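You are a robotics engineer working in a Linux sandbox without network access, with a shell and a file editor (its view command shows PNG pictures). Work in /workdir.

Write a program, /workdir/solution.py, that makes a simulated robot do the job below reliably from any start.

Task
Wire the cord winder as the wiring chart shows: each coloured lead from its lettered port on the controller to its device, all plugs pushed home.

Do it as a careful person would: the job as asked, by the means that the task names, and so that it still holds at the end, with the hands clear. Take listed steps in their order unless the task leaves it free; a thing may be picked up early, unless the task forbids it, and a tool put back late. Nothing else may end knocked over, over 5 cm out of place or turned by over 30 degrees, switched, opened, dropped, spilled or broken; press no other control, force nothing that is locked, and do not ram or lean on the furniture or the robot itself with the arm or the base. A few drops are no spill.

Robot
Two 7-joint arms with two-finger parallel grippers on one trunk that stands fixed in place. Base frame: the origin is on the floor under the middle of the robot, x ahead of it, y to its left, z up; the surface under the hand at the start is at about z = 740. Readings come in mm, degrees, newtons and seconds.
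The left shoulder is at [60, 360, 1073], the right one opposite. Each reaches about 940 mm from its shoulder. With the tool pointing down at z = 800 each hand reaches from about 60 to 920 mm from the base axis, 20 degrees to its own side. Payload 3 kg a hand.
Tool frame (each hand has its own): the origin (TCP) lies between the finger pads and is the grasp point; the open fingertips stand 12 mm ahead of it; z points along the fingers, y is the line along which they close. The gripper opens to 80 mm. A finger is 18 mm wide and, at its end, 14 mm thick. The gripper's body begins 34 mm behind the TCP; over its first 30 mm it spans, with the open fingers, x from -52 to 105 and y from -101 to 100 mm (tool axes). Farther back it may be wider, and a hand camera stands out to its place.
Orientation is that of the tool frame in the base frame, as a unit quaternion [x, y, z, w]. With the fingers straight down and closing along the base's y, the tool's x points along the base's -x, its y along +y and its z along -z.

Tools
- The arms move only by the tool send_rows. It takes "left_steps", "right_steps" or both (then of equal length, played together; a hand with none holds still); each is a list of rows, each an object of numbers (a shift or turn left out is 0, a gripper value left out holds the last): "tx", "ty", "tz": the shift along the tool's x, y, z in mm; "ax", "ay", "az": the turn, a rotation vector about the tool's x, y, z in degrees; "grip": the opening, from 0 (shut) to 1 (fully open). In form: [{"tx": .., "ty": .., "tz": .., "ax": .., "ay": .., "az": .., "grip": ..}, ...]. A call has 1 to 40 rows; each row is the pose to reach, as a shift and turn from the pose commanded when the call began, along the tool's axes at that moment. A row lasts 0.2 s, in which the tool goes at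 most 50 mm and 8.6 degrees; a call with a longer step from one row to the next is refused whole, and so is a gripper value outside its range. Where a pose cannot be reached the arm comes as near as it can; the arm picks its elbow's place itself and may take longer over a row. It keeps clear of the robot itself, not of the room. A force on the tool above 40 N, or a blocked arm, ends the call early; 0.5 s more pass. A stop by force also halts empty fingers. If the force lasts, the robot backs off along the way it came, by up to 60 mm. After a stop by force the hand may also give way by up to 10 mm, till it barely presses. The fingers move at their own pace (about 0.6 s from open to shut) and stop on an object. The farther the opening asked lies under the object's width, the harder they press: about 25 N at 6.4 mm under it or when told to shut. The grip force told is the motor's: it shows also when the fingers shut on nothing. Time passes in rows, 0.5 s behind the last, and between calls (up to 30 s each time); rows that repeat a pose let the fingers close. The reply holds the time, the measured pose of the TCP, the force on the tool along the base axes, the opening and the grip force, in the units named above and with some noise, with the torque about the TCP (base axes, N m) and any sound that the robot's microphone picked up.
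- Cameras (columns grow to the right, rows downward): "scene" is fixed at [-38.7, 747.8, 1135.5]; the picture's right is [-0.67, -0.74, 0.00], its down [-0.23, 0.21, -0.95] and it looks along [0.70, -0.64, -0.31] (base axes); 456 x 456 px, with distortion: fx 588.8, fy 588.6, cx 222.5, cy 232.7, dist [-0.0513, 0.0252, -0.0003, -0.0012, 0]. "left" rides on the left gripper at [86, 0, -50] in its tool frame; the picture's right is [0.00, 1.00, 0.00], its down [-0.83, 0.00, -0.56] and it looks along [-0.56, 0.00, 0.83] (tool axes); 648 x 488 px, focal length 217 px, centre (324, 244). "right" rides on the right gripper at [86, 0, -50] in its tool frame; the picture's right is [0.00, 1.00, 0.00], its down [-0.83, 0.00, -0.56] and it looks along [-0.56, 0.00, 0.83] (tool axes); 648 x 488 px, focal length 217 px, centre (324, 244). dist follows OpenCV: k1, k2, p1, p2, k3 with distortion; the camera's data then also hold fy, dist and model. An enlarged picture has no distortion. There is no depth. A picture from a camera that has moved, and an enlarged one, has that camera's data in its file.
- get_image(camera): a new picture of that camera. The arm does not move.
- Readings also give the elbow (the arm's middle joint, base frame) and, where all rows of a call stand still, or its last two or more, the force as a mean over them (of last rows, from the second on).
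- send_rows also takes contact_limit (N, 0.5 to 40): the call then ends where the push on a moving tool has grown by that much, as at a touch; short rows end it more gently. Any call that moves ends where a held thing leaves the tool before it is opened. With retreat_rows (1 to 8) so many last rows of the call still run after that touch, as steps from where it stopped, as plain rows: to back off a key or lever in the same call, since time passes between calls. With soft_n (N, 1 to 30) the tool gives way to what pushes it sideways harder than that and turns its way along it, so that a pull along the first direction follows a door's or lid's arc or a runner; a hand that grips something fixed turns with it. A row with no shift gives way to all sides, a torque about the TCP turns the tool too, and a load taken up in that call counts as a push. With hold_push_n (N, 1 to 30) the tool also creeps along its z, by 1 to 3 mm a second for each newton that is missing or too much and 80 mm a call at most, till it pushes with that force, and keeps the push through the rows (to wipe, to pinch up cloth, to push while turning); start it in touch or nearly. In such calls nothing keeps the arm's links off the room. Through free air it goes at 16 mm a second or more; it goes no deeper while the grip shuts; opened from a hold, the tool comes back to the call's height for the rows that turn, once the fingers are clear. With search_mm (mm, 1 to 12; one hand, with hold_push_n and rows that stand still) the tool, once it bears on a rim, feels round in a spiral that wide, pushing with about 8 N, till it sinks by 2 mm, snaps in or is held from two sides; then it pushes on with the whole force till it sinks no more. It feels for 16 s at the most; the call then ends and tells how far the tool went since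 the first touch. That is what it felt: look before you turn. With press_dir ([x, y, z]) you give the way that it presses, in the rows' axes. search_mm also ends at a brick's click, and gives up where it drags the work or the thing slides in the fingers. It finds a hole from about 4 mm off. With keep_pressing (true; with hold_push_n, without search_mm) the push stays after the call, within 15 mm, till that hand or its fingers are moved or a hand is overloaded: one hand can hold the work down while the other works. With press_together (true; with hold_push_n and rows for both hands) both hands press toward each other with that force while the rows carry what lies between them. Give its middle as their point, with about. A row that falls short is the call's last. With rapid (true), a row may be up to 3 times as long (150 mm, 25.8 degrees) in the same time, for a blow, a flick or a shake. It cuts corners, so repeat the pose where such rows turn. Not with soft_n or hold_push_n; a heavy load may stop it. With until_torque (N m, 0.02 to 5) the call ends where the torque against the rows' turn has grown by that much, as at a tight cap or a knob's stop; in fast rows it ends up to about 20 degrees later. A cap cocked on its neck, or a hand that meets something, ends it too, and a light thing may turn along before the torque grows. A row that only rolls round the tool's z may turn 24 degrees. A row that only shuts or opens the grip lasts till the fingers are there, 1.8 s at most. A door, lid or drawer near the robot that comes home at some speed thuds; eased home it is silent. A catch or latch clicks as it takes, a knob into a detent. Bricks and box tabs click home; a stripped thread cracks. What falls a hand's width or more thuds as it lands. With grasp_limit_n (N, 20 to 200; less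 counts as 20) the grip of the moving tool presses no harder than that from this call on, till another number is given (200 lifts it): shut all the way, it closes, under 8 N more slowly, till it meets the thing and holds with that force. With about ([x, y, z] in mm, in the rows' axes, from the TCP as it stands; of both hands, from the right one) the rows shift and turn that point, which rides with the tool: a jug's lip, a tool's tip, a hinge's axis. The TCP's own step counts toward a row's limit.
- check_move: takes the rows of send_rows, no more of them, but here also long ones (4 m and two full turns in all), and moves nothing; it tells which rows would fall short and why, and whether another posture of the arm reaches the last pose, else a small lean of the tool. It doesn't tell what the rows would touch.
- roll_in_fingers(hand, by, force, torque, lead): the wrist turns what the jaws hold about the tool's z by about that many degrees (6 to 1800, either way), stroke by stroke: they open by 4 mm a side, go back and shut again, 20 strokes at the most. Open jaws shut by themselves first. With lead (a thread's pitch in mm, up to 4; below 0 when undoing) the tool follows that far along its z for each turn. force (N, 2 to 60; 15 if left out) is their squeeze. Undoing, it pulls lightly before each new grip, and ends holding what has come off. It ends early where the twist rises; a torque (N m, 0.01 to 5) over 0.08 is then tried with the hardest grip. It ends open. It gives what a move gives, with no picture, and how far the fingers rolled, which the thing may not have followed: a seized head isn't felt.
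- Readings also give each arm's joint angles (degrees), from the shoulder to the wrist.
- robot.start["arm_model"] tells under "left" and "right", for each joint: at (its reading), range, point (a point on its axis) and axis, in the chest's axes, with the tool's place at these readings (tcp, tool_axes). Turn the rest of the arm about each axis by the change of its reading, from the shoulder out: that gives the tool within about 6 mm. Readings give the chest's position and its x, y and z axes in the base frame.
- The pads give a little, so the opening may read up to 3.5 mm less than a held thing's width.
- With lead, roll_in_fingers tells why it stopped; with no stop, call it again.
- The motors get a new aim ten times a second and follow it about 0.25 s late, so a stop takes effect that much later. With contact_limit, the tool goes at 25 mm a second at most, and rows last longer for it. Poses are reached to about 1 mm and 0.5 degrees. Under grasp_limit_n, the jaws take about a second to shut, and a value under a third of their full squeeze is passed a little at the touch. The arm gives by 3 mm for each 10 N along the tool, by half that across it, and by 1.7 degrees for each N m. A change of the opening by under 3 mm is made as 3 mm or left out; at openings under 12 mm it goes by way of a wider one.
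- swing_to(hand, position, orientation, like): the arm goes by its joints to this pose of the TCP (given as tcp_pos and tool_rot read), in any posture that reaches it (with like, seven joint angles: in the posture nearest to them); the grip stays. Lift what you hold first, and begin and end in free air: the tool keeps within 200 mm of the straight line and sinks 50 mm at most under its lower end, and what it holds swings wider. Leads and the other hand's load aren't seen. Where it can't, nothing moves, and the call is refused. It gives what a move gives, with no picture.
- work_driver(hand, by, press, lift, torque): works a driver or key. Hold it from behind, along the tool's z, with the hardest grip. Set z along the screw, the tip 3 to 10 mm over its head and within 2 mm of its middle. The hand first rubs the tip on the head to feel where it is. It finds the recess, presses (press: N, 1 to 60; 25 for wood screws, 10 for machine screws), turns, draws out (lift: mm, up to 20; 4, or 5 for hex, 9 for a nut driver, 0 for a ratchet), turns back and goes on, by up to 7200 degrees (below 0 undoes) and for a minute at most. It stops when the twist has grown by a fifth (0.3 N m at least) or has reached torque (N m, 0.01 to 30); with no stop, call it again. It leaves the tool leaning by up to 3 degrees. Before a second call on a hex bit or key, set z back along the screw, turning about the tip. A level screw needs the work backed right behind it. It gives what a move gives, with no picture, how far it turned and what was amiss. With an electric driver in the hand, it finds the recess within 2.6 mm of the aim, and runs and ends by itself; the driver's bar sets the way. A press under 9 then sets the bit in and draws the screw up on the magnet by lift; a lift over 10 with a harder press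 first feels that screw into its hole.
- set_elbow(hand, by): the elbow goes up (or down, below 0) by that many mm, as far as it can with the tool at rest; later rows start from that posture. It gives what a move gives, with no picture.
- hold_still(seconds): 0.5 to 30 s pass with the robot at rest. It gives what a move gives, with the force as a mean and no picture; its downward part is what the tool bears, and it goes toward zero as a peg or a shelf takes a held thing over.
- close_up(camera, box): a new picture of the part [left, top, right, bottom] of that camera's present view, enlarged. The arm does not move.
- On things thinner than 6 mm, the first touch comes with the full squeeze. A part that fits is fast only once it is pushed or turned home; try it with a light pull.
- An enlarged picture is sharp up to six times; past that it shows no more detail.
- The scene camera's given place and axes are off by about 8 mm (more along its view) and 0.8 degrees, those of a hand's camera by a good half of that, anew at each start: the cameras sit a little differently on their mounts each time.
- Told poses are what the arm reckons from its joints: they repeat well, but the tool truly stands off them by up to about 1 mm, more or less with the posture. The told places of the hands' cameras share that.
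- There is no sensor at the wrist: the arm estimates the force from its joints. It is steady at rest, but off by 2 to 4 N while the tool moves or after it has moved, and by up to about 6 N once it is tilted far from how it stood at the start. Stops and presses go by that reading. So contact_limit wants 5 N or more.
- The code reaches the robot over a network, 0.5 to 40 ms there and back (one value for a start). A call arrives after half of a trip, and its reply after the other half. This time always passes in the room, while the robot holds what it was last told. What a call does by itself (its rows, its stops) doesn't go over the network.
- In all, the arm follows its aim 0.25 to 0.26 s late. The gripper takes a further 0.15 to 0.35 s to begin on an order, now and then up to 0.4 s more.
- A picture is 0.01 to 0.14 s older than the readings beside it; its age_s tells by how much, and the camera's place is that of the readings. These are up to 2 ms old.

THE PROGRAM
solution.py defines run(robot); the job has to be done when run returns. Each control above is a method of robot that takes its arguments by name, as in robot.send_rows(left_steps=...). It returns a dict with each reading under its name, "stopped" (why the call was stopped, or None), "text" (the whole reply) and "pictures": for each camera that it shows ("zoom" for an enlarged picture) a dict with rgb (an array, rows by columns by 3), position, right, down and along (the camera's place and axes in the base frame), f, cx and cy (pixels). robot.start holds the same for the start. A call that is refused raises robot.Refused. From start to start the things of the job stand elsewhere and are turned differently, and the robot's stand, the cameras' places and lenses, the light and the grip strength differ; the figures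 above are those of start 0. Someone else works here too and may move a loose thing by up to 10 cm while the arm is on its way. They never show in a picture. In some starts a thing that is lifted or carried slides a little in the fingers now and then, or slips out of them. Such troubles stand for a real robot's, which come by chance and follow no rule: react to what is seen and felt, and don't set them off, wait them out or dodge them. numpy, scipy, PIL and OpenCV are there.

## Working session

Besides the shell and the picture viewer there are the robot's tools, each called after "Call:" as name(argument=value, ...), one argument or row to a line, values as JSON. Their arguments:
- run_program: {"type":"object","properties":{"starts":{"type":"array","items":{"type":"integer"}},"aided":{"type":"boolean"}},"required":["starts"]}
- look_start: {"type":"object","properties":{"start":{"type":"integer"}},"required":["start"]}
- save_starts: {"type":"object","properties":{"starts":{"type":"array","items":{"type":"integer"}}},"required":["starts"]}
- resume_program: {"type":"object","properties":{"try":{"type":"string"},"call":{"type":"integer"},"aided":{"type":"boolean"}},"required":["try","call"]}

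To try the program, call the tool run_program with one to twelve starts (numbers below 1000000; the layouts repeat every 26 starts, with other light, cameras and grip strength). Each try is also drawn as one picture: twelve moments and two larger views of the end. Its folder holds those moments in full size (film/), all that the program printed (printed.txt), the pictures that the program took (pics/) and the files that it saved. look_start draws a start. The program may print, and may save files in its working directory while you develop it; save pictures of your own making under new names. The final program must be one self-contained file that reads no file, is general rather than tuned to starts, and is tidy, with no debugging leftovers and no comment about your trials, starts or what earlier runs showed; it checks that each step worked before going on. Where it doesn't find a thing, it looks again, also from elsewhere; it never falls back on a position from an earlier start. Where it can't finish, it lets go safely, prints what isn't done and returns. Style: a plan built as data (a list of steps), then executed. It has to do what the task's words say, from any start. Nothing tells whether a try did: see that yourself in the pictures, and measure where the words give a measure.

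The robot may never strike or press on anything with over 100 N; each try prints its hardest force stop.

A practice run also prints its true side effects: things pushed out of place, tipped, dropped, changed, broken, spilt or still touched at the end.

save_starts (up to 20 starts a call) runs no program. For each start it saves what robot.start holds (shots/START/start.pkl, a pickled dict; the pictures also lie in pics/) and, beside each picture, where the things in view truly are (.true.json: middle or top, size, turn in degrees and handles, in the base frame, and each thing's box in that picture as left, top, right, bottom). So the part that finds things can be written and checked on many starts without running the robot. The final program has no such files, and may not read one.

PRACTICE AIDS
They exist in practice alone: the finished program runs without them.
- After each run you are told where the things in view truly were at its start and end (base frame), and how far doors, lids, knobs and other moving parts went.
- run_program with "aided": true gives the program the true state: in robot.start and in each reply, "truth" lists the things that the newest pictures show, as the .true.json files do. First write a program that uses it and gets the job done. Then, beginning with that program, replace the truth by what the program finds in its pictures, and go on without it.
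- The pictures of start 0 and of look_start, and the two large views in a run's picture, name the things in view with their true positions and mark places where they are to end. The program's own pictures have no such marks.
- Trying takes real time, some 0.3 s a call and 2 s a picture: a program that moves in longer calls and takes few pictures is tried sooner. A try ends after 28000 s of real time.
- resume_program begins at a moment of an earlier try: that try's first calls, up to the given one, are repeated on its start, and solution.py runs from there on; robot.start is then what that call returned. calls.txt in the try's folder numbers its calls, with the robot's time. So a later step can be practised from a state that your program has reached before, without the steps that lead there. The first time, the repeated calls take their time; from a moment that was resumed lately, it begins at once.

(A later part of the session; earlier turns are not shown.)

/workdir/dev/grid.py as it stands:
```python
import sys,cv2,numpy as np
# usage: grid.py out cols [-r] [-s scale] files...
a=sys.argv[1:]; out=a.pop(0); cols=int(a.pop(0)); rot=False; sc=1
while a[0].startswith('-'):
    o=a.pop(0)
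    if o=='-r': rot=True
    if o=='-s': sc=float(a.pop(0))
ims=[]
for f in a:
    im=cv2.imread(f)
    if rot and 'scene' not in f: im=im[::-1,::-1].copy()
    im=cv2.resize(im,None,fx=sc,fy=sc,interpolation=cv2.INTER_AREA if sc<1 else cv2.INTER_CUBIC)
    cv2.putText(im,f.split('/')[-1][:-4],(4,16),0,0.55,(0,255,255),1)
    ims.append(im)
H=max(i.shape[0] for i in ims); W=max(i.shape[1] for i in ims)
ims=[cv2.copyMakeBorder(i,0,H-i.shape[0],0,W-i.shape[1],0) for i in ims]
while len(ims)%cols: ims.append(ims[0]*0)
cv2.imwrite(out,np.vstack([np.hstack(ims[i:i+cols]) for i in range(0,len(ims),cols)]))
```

View /workdir/dev/g3.png

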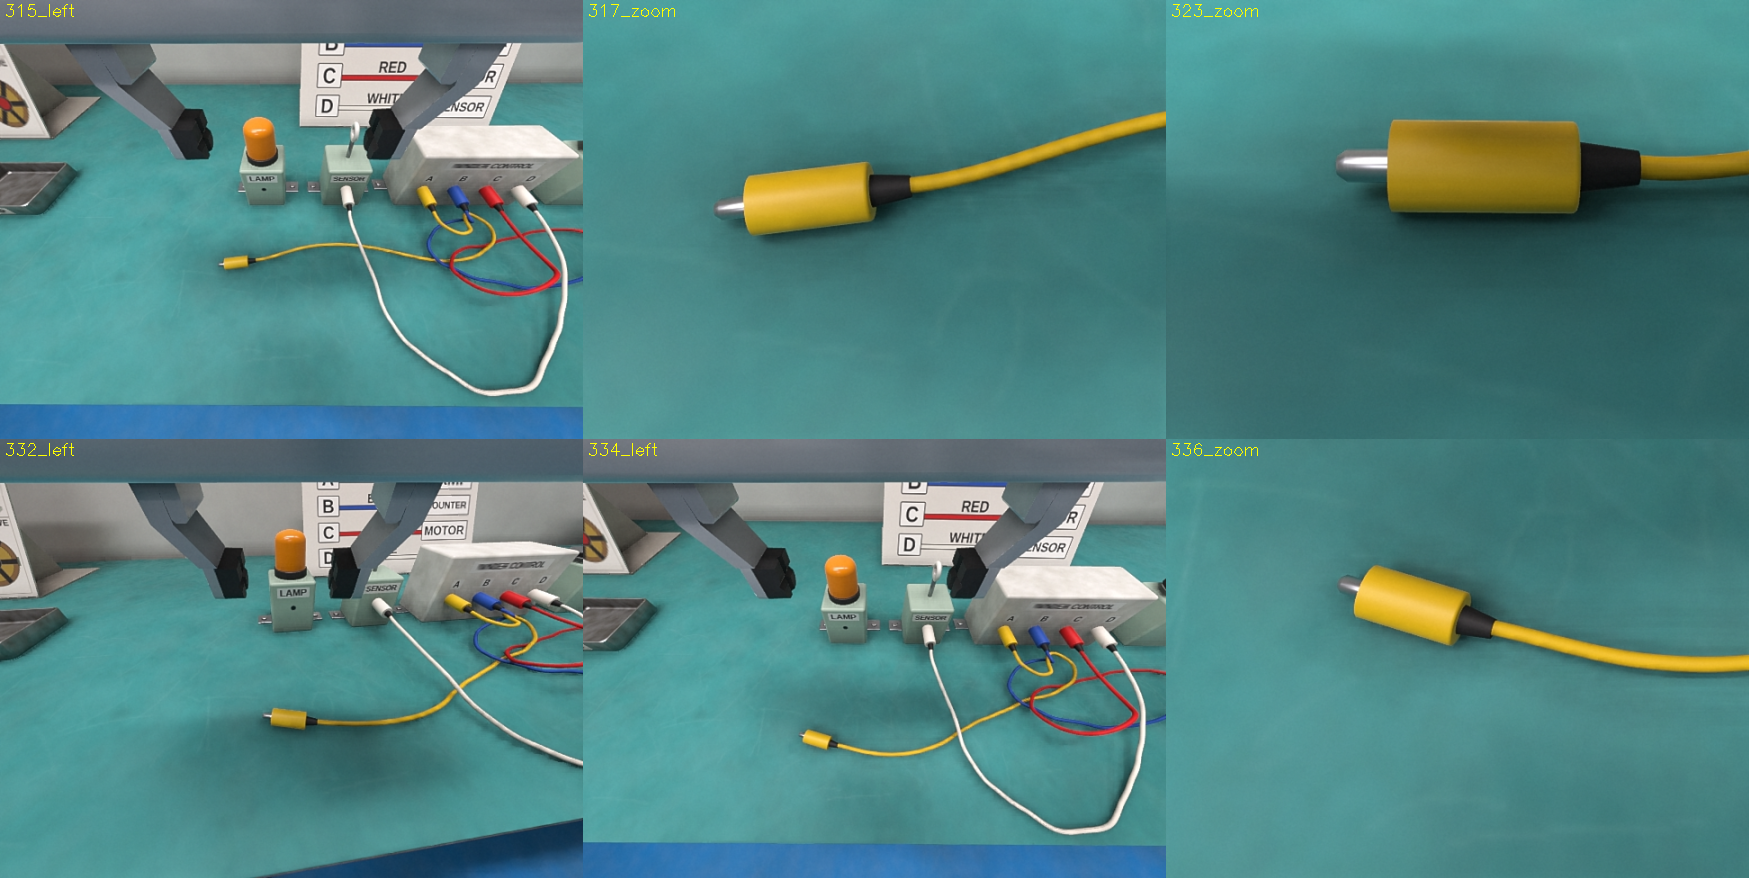

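```bash
cd /workdir && p=runs/060_start1027/pics; python dev/grid.py dev/g3.png 4 -r -s 0.7 $p/026_left.png $p/027_right.png $p/036_left.png $p/044_right.png $p/048_right.png $p/049_zoom.png $p/057_zoom.png $p/067_zoom.png $p/085_right.png $p/089_right.png $p/090_zoom.png $p/097_zoom.png $p/106_left.png $p/108_left.png $p/110_zoom.png $p/125_zoom.png
```

```text
(no output)
```

View /workdir/dev/g3.png

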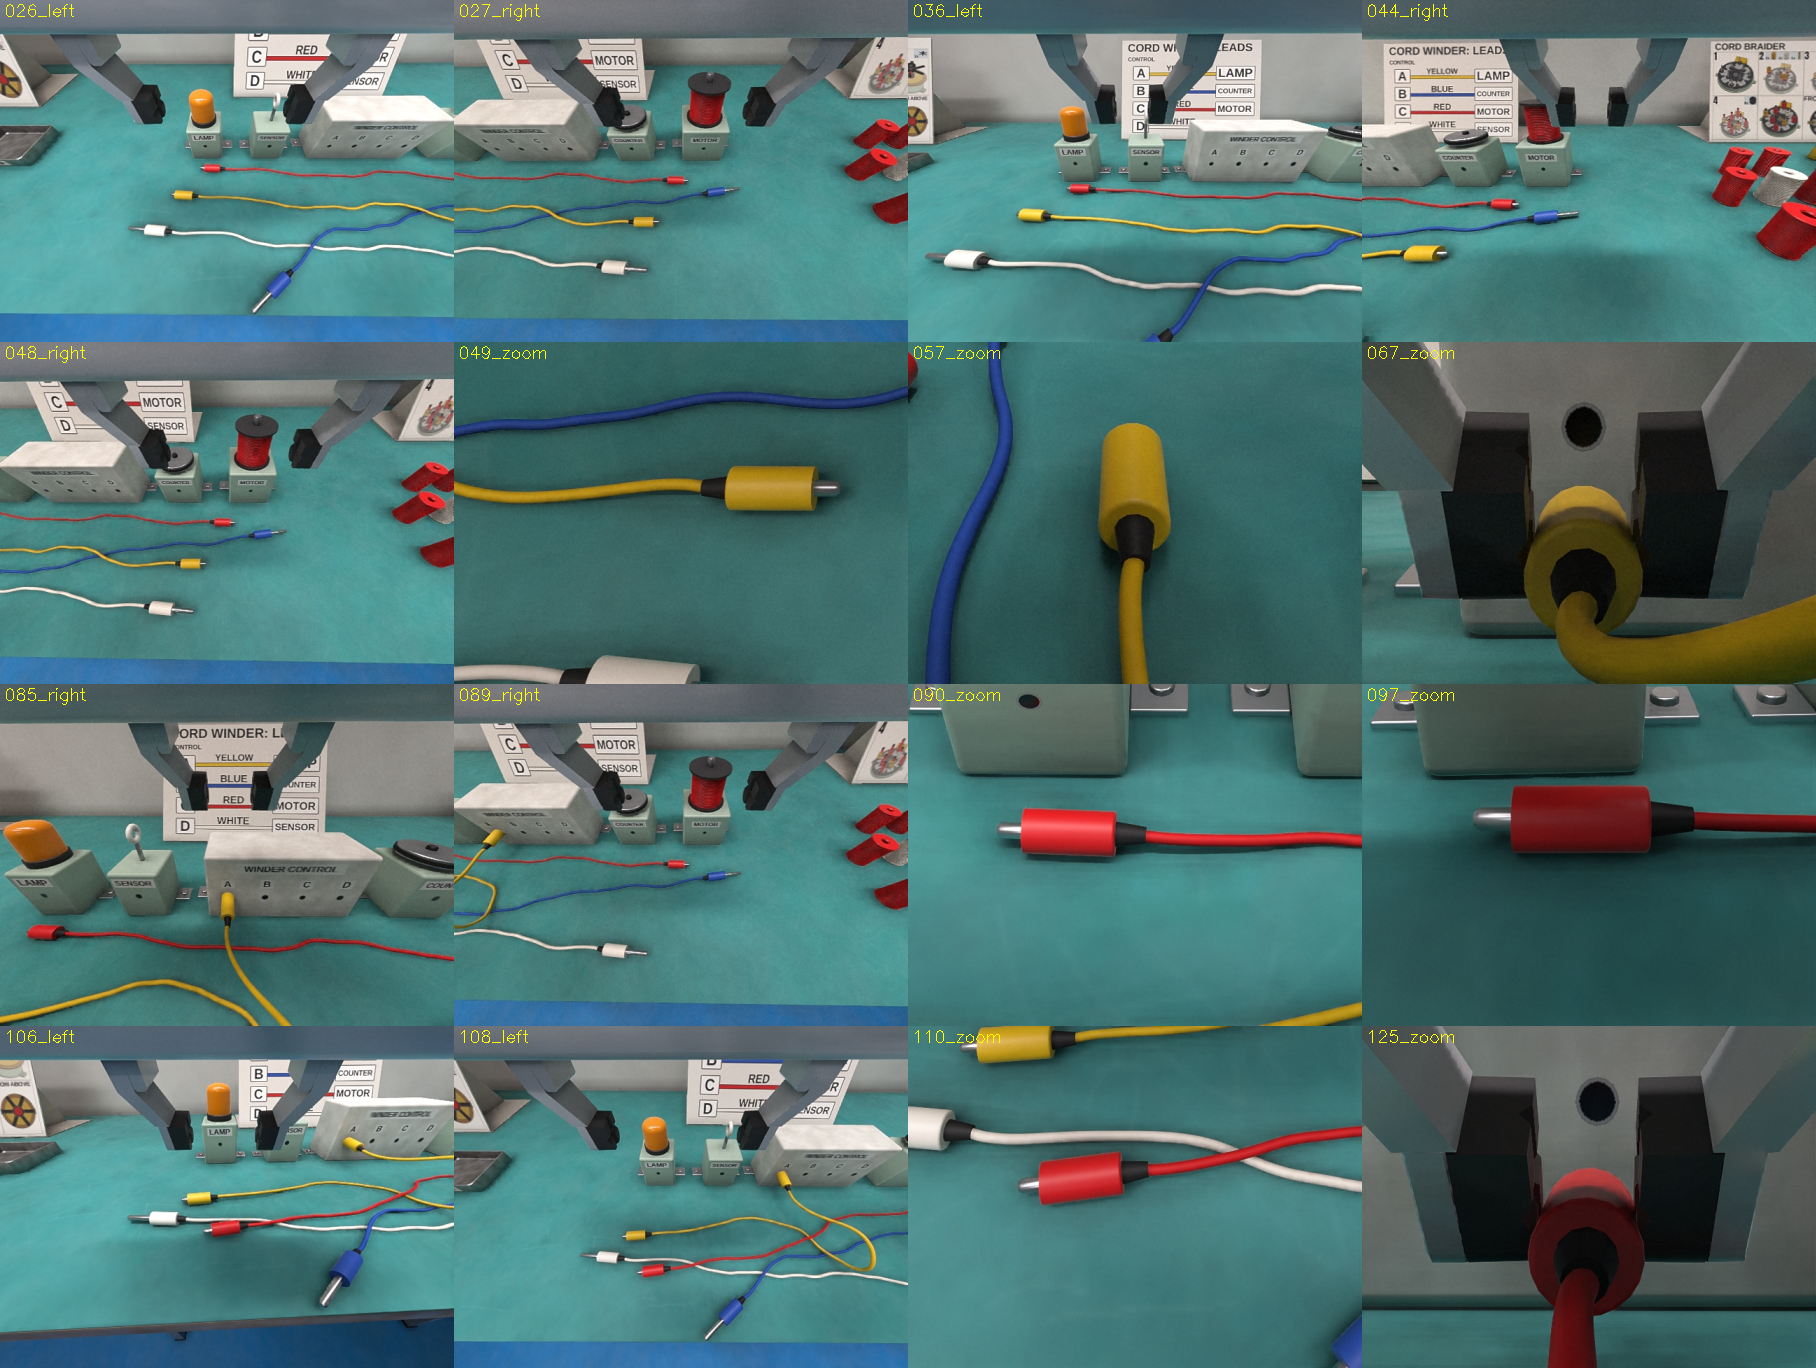

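```bash
cd /workdir && sed -n 88,150p runs/060_start1027/calls.txt | tr '\n' ';'; echo; grep -n "def \|^class " solution.py | sed -n 45,120p; for s in 1023 1029; do cat runs/*_start$s/printed.txt | tail -3; done; for d in runs/059_* runs/060_* runs/061_*; do echo -n "$d $(md5sum < $d/solution.py | cut -c1-6) $(tail -1 $d/printed.txt); "; done
```

```text
88 142.5 s send_rows;89 142.5 s get_image;90 142.5 s get_image;91 144.4 s close_up;92 144.5 s check_move;93 146.0 s send_rows;94 149.9 s send_rows;95 151.2 s send_rows;96 151.2 s close_up;97 152.8 s send_rows;98 154.7 s send_rows;99 155.8 s send_rows;100 171.6 s send_rows;101 177.5 s send_rows;102 178.4 s send_rows;103 178.4 s close_up;104 180.4 s send_rows;105 181.9 s send_rows;106 182.6 s send_rows;107 183.3 s send_rows;108 184.0 s send_rows;109 184.7 s send_rows;110 185.4 s send_rows;111 186.1 s send_rows;112 186.8 s send_rows;113 188.2 s send_rows;114 189.9 s send_rows;115 194.2 s send_rows;116 194.2 s get_image;117 196.7 s send_rows;118 198.4 s send_rows;119 199.3 s send_rows;120 199.3 s get_image;121 199.3 s get_image;122 201.2 s close_up;123 201.3 s check_move;124 202.8 s send_rows;125 207.5 s send_rows;126 208.8 s send_rows;127 208.8 s close_up;128 210.8 s send_rows;129 212.7 s send_rows;130 213.8 s send_rows;131 224.1 s send_rows;132 229.4 s send_rows;133 230.3 s send_rows;134 230.3 s close_up;135 232.2 s send_rows;136 233.7 s send_rows;137 234.4 s send_rows;138 235.2 s send_rows;139 235.9 s send_rows;140 236.6 s send_rows;141 237.3 s send_rows;142 238.0 s send_rows;143 238.7 s send_rows;144 239.4 s send_rows;145 240.2 s send_rows;146 240.9 s send_rows;147 241.6 s send_rows;148 242.3 s send_rows;149 243.0 s send_rows;150 243.7 s send_rows;
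354:def outside_cylinder(view, rays, centre, axis, radius=PLUG_RADIUS, half=PLUG_HALF):
367:def pixels_round(view, centre, reach):
376:def share(values, region):
380:def fit_plug(view, maps, lead, centre):
386:    def outside(x):
389:    def cover(x):
395:    def rearness(axis):
405:def seated_gap(view, lead, socket, inward):
411:    def match(gap):
421:def plugs_in(view, maps, lead, cells, least_likeness=0.4):
432:def leads_across(view, plug):
449:def circle(yaw, angles):
454:def fit_held_plug(view, lead, yaw, rear, hole):
464:    def edge(middles, ring, unknown):
470:    def rear_rim(shift):
491:class TableMap:
495:    def __init__(self, views, machine, table, obstacles):
515:    def masked_maps(self, view, obstacles):
522:    def overhang(self, lead):
526:    def share(self, layer, centres, yaw, along, across):
532:    def clutter(self, centres, yaw, length, width):
539:class Hand:
542:    def __init__(self, robot, name):
548:    def read(self, what):
551:    def frame(self):
554:    def pose(self):
559:    def rows(self, poses):
565:    def path(self, waypoints, stride, turn):
573:    def send(self, rows, **options):
581:    def move(self, *waypoints, stride=40, opening=None):
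599:    def feel(self, *waypoints, stride=3, limit=7):
605:    def carry(self, *waypoints):
612:    def push(self, shift):
616:    def reaches(self, *waypoints):
622:    def untwist(self, pose, most):
630:    def grip(self, opening, limit=200):
635:    def look(self, points=None):
651:class Job:
654:    def __init__(self, robot):
665:    def calibrate_cameras(self):
670:    def find_sockets(self):
684:    def locate_machine(self, doubt):
689:    def read_chart(self):
705:    def touch_table(self, hand):
725:    def feel_table(self):
734:    def go_to_lookouts(self, lookouts=LOOKOUTS[0]):
743:    def survey(self, lookouts=LOOKOUTS[0]):
748:    def find_lead(self, socket):
757:    def look_closer(self, hand, plug):
771:    def look_from_above(self, place, reach):
776:    def leads_over(self, plug):
782:    def leads_under(self, socket):
792:    def obstacles(self, tail=15):
797:    def room(self, pose, opening, plug):
804:    def fits(self, pose, opening, plug):
807:    def grasp_pose(self, plug):
813:    def pinch_pose(self, plug, turn, tilt, offset):
818:    def hover(self, pose):
822:    def seat_pose(self, socket):
825:    def hands_for(self, socket, plug):
829:    def loose_ends(self, lead):
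836:    def loose_plugs(self):
839:    def plug_for(self, socket):
846:    def socket_for(self, plug):
851:    def anchor(self, lead):
856:    def slack(self, pose, lead):
865:    def carry_route(self, grasp, socket):
871:    def grasping_hand(self, socket, place, plug):
880:    def pinches(self, plug):
891:    def in_the_way(self, socket, own):
893:        def near(plug):
899:    def first_in_turn(self, socket):
914:    def raised_cables(self, *but):
919:    def hampered(self, socket, plug):
926:    def free_places(self, plug, yaws):
950:    def cable_grips(self, lead, point):
The chart shows the white lead from D to the sensor.
connect A - the yellow plug is not between the fingers
All eight plugs are home.
The chart shows the white lead from D to the sensor.
connect motor - the red plug is not between the fingers
All eight plugs are home.
runs/059_start1012 3d4715 All eight plugs are home.; runs/059_start1013 3d4715 All eight plugs are home.; runs/059_start1014 3d4715 All eight plugs are home.; runs/059_start1015 3d4715 All eight plugs are home.; runs/059_start1016 3d4715 All eight plugs are home.; runs/059_start1017 3d4715 All eight plugs are home.; runs/059_start1018 3d4715 All eight plugs are home.; runs/059_start1019 3d4715 All eight plugs are home.; runs/059_start1020 3d4715 All eight plugs are home.; runs/059_start1021 3d4715 All eight plugs are home.; runs/059_start1022 3d4715 All eight plugs are home.; runs/059_start1023 3d4715 All eight plugs are home.; runs/060_start1024 3d4715 All eight plugs are home.; runs/060_start1025 3d4715 All eight plugs are home.; runs/060_start1026 3d4715 All eight plugs are home.; runs/060_start1027 3d4715 All eight plugs are home.; runs/060_start1028 3d4715 All eight plugs are home.; runs/060_start1029 3d4715 All eight plugs are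 home.; runs/060_start1030 3d4715 All eight plugs are home.; runs/060_start1031 3d4715 All eight plugs are home.; runs/060_start1032 3d4715 All eight plugs are home.; runs/060_start1033 3d4715 All eight plugs are home.; runs/060_start1034 3d4715 All eight plugs are home.; runs/060_start1035 3d4715 All eight plugs are home.; runs/061_start1036 3d4715 All eight plugs are home.; runs/061_start1037 3d4715 All eight plugs are home.; 
```

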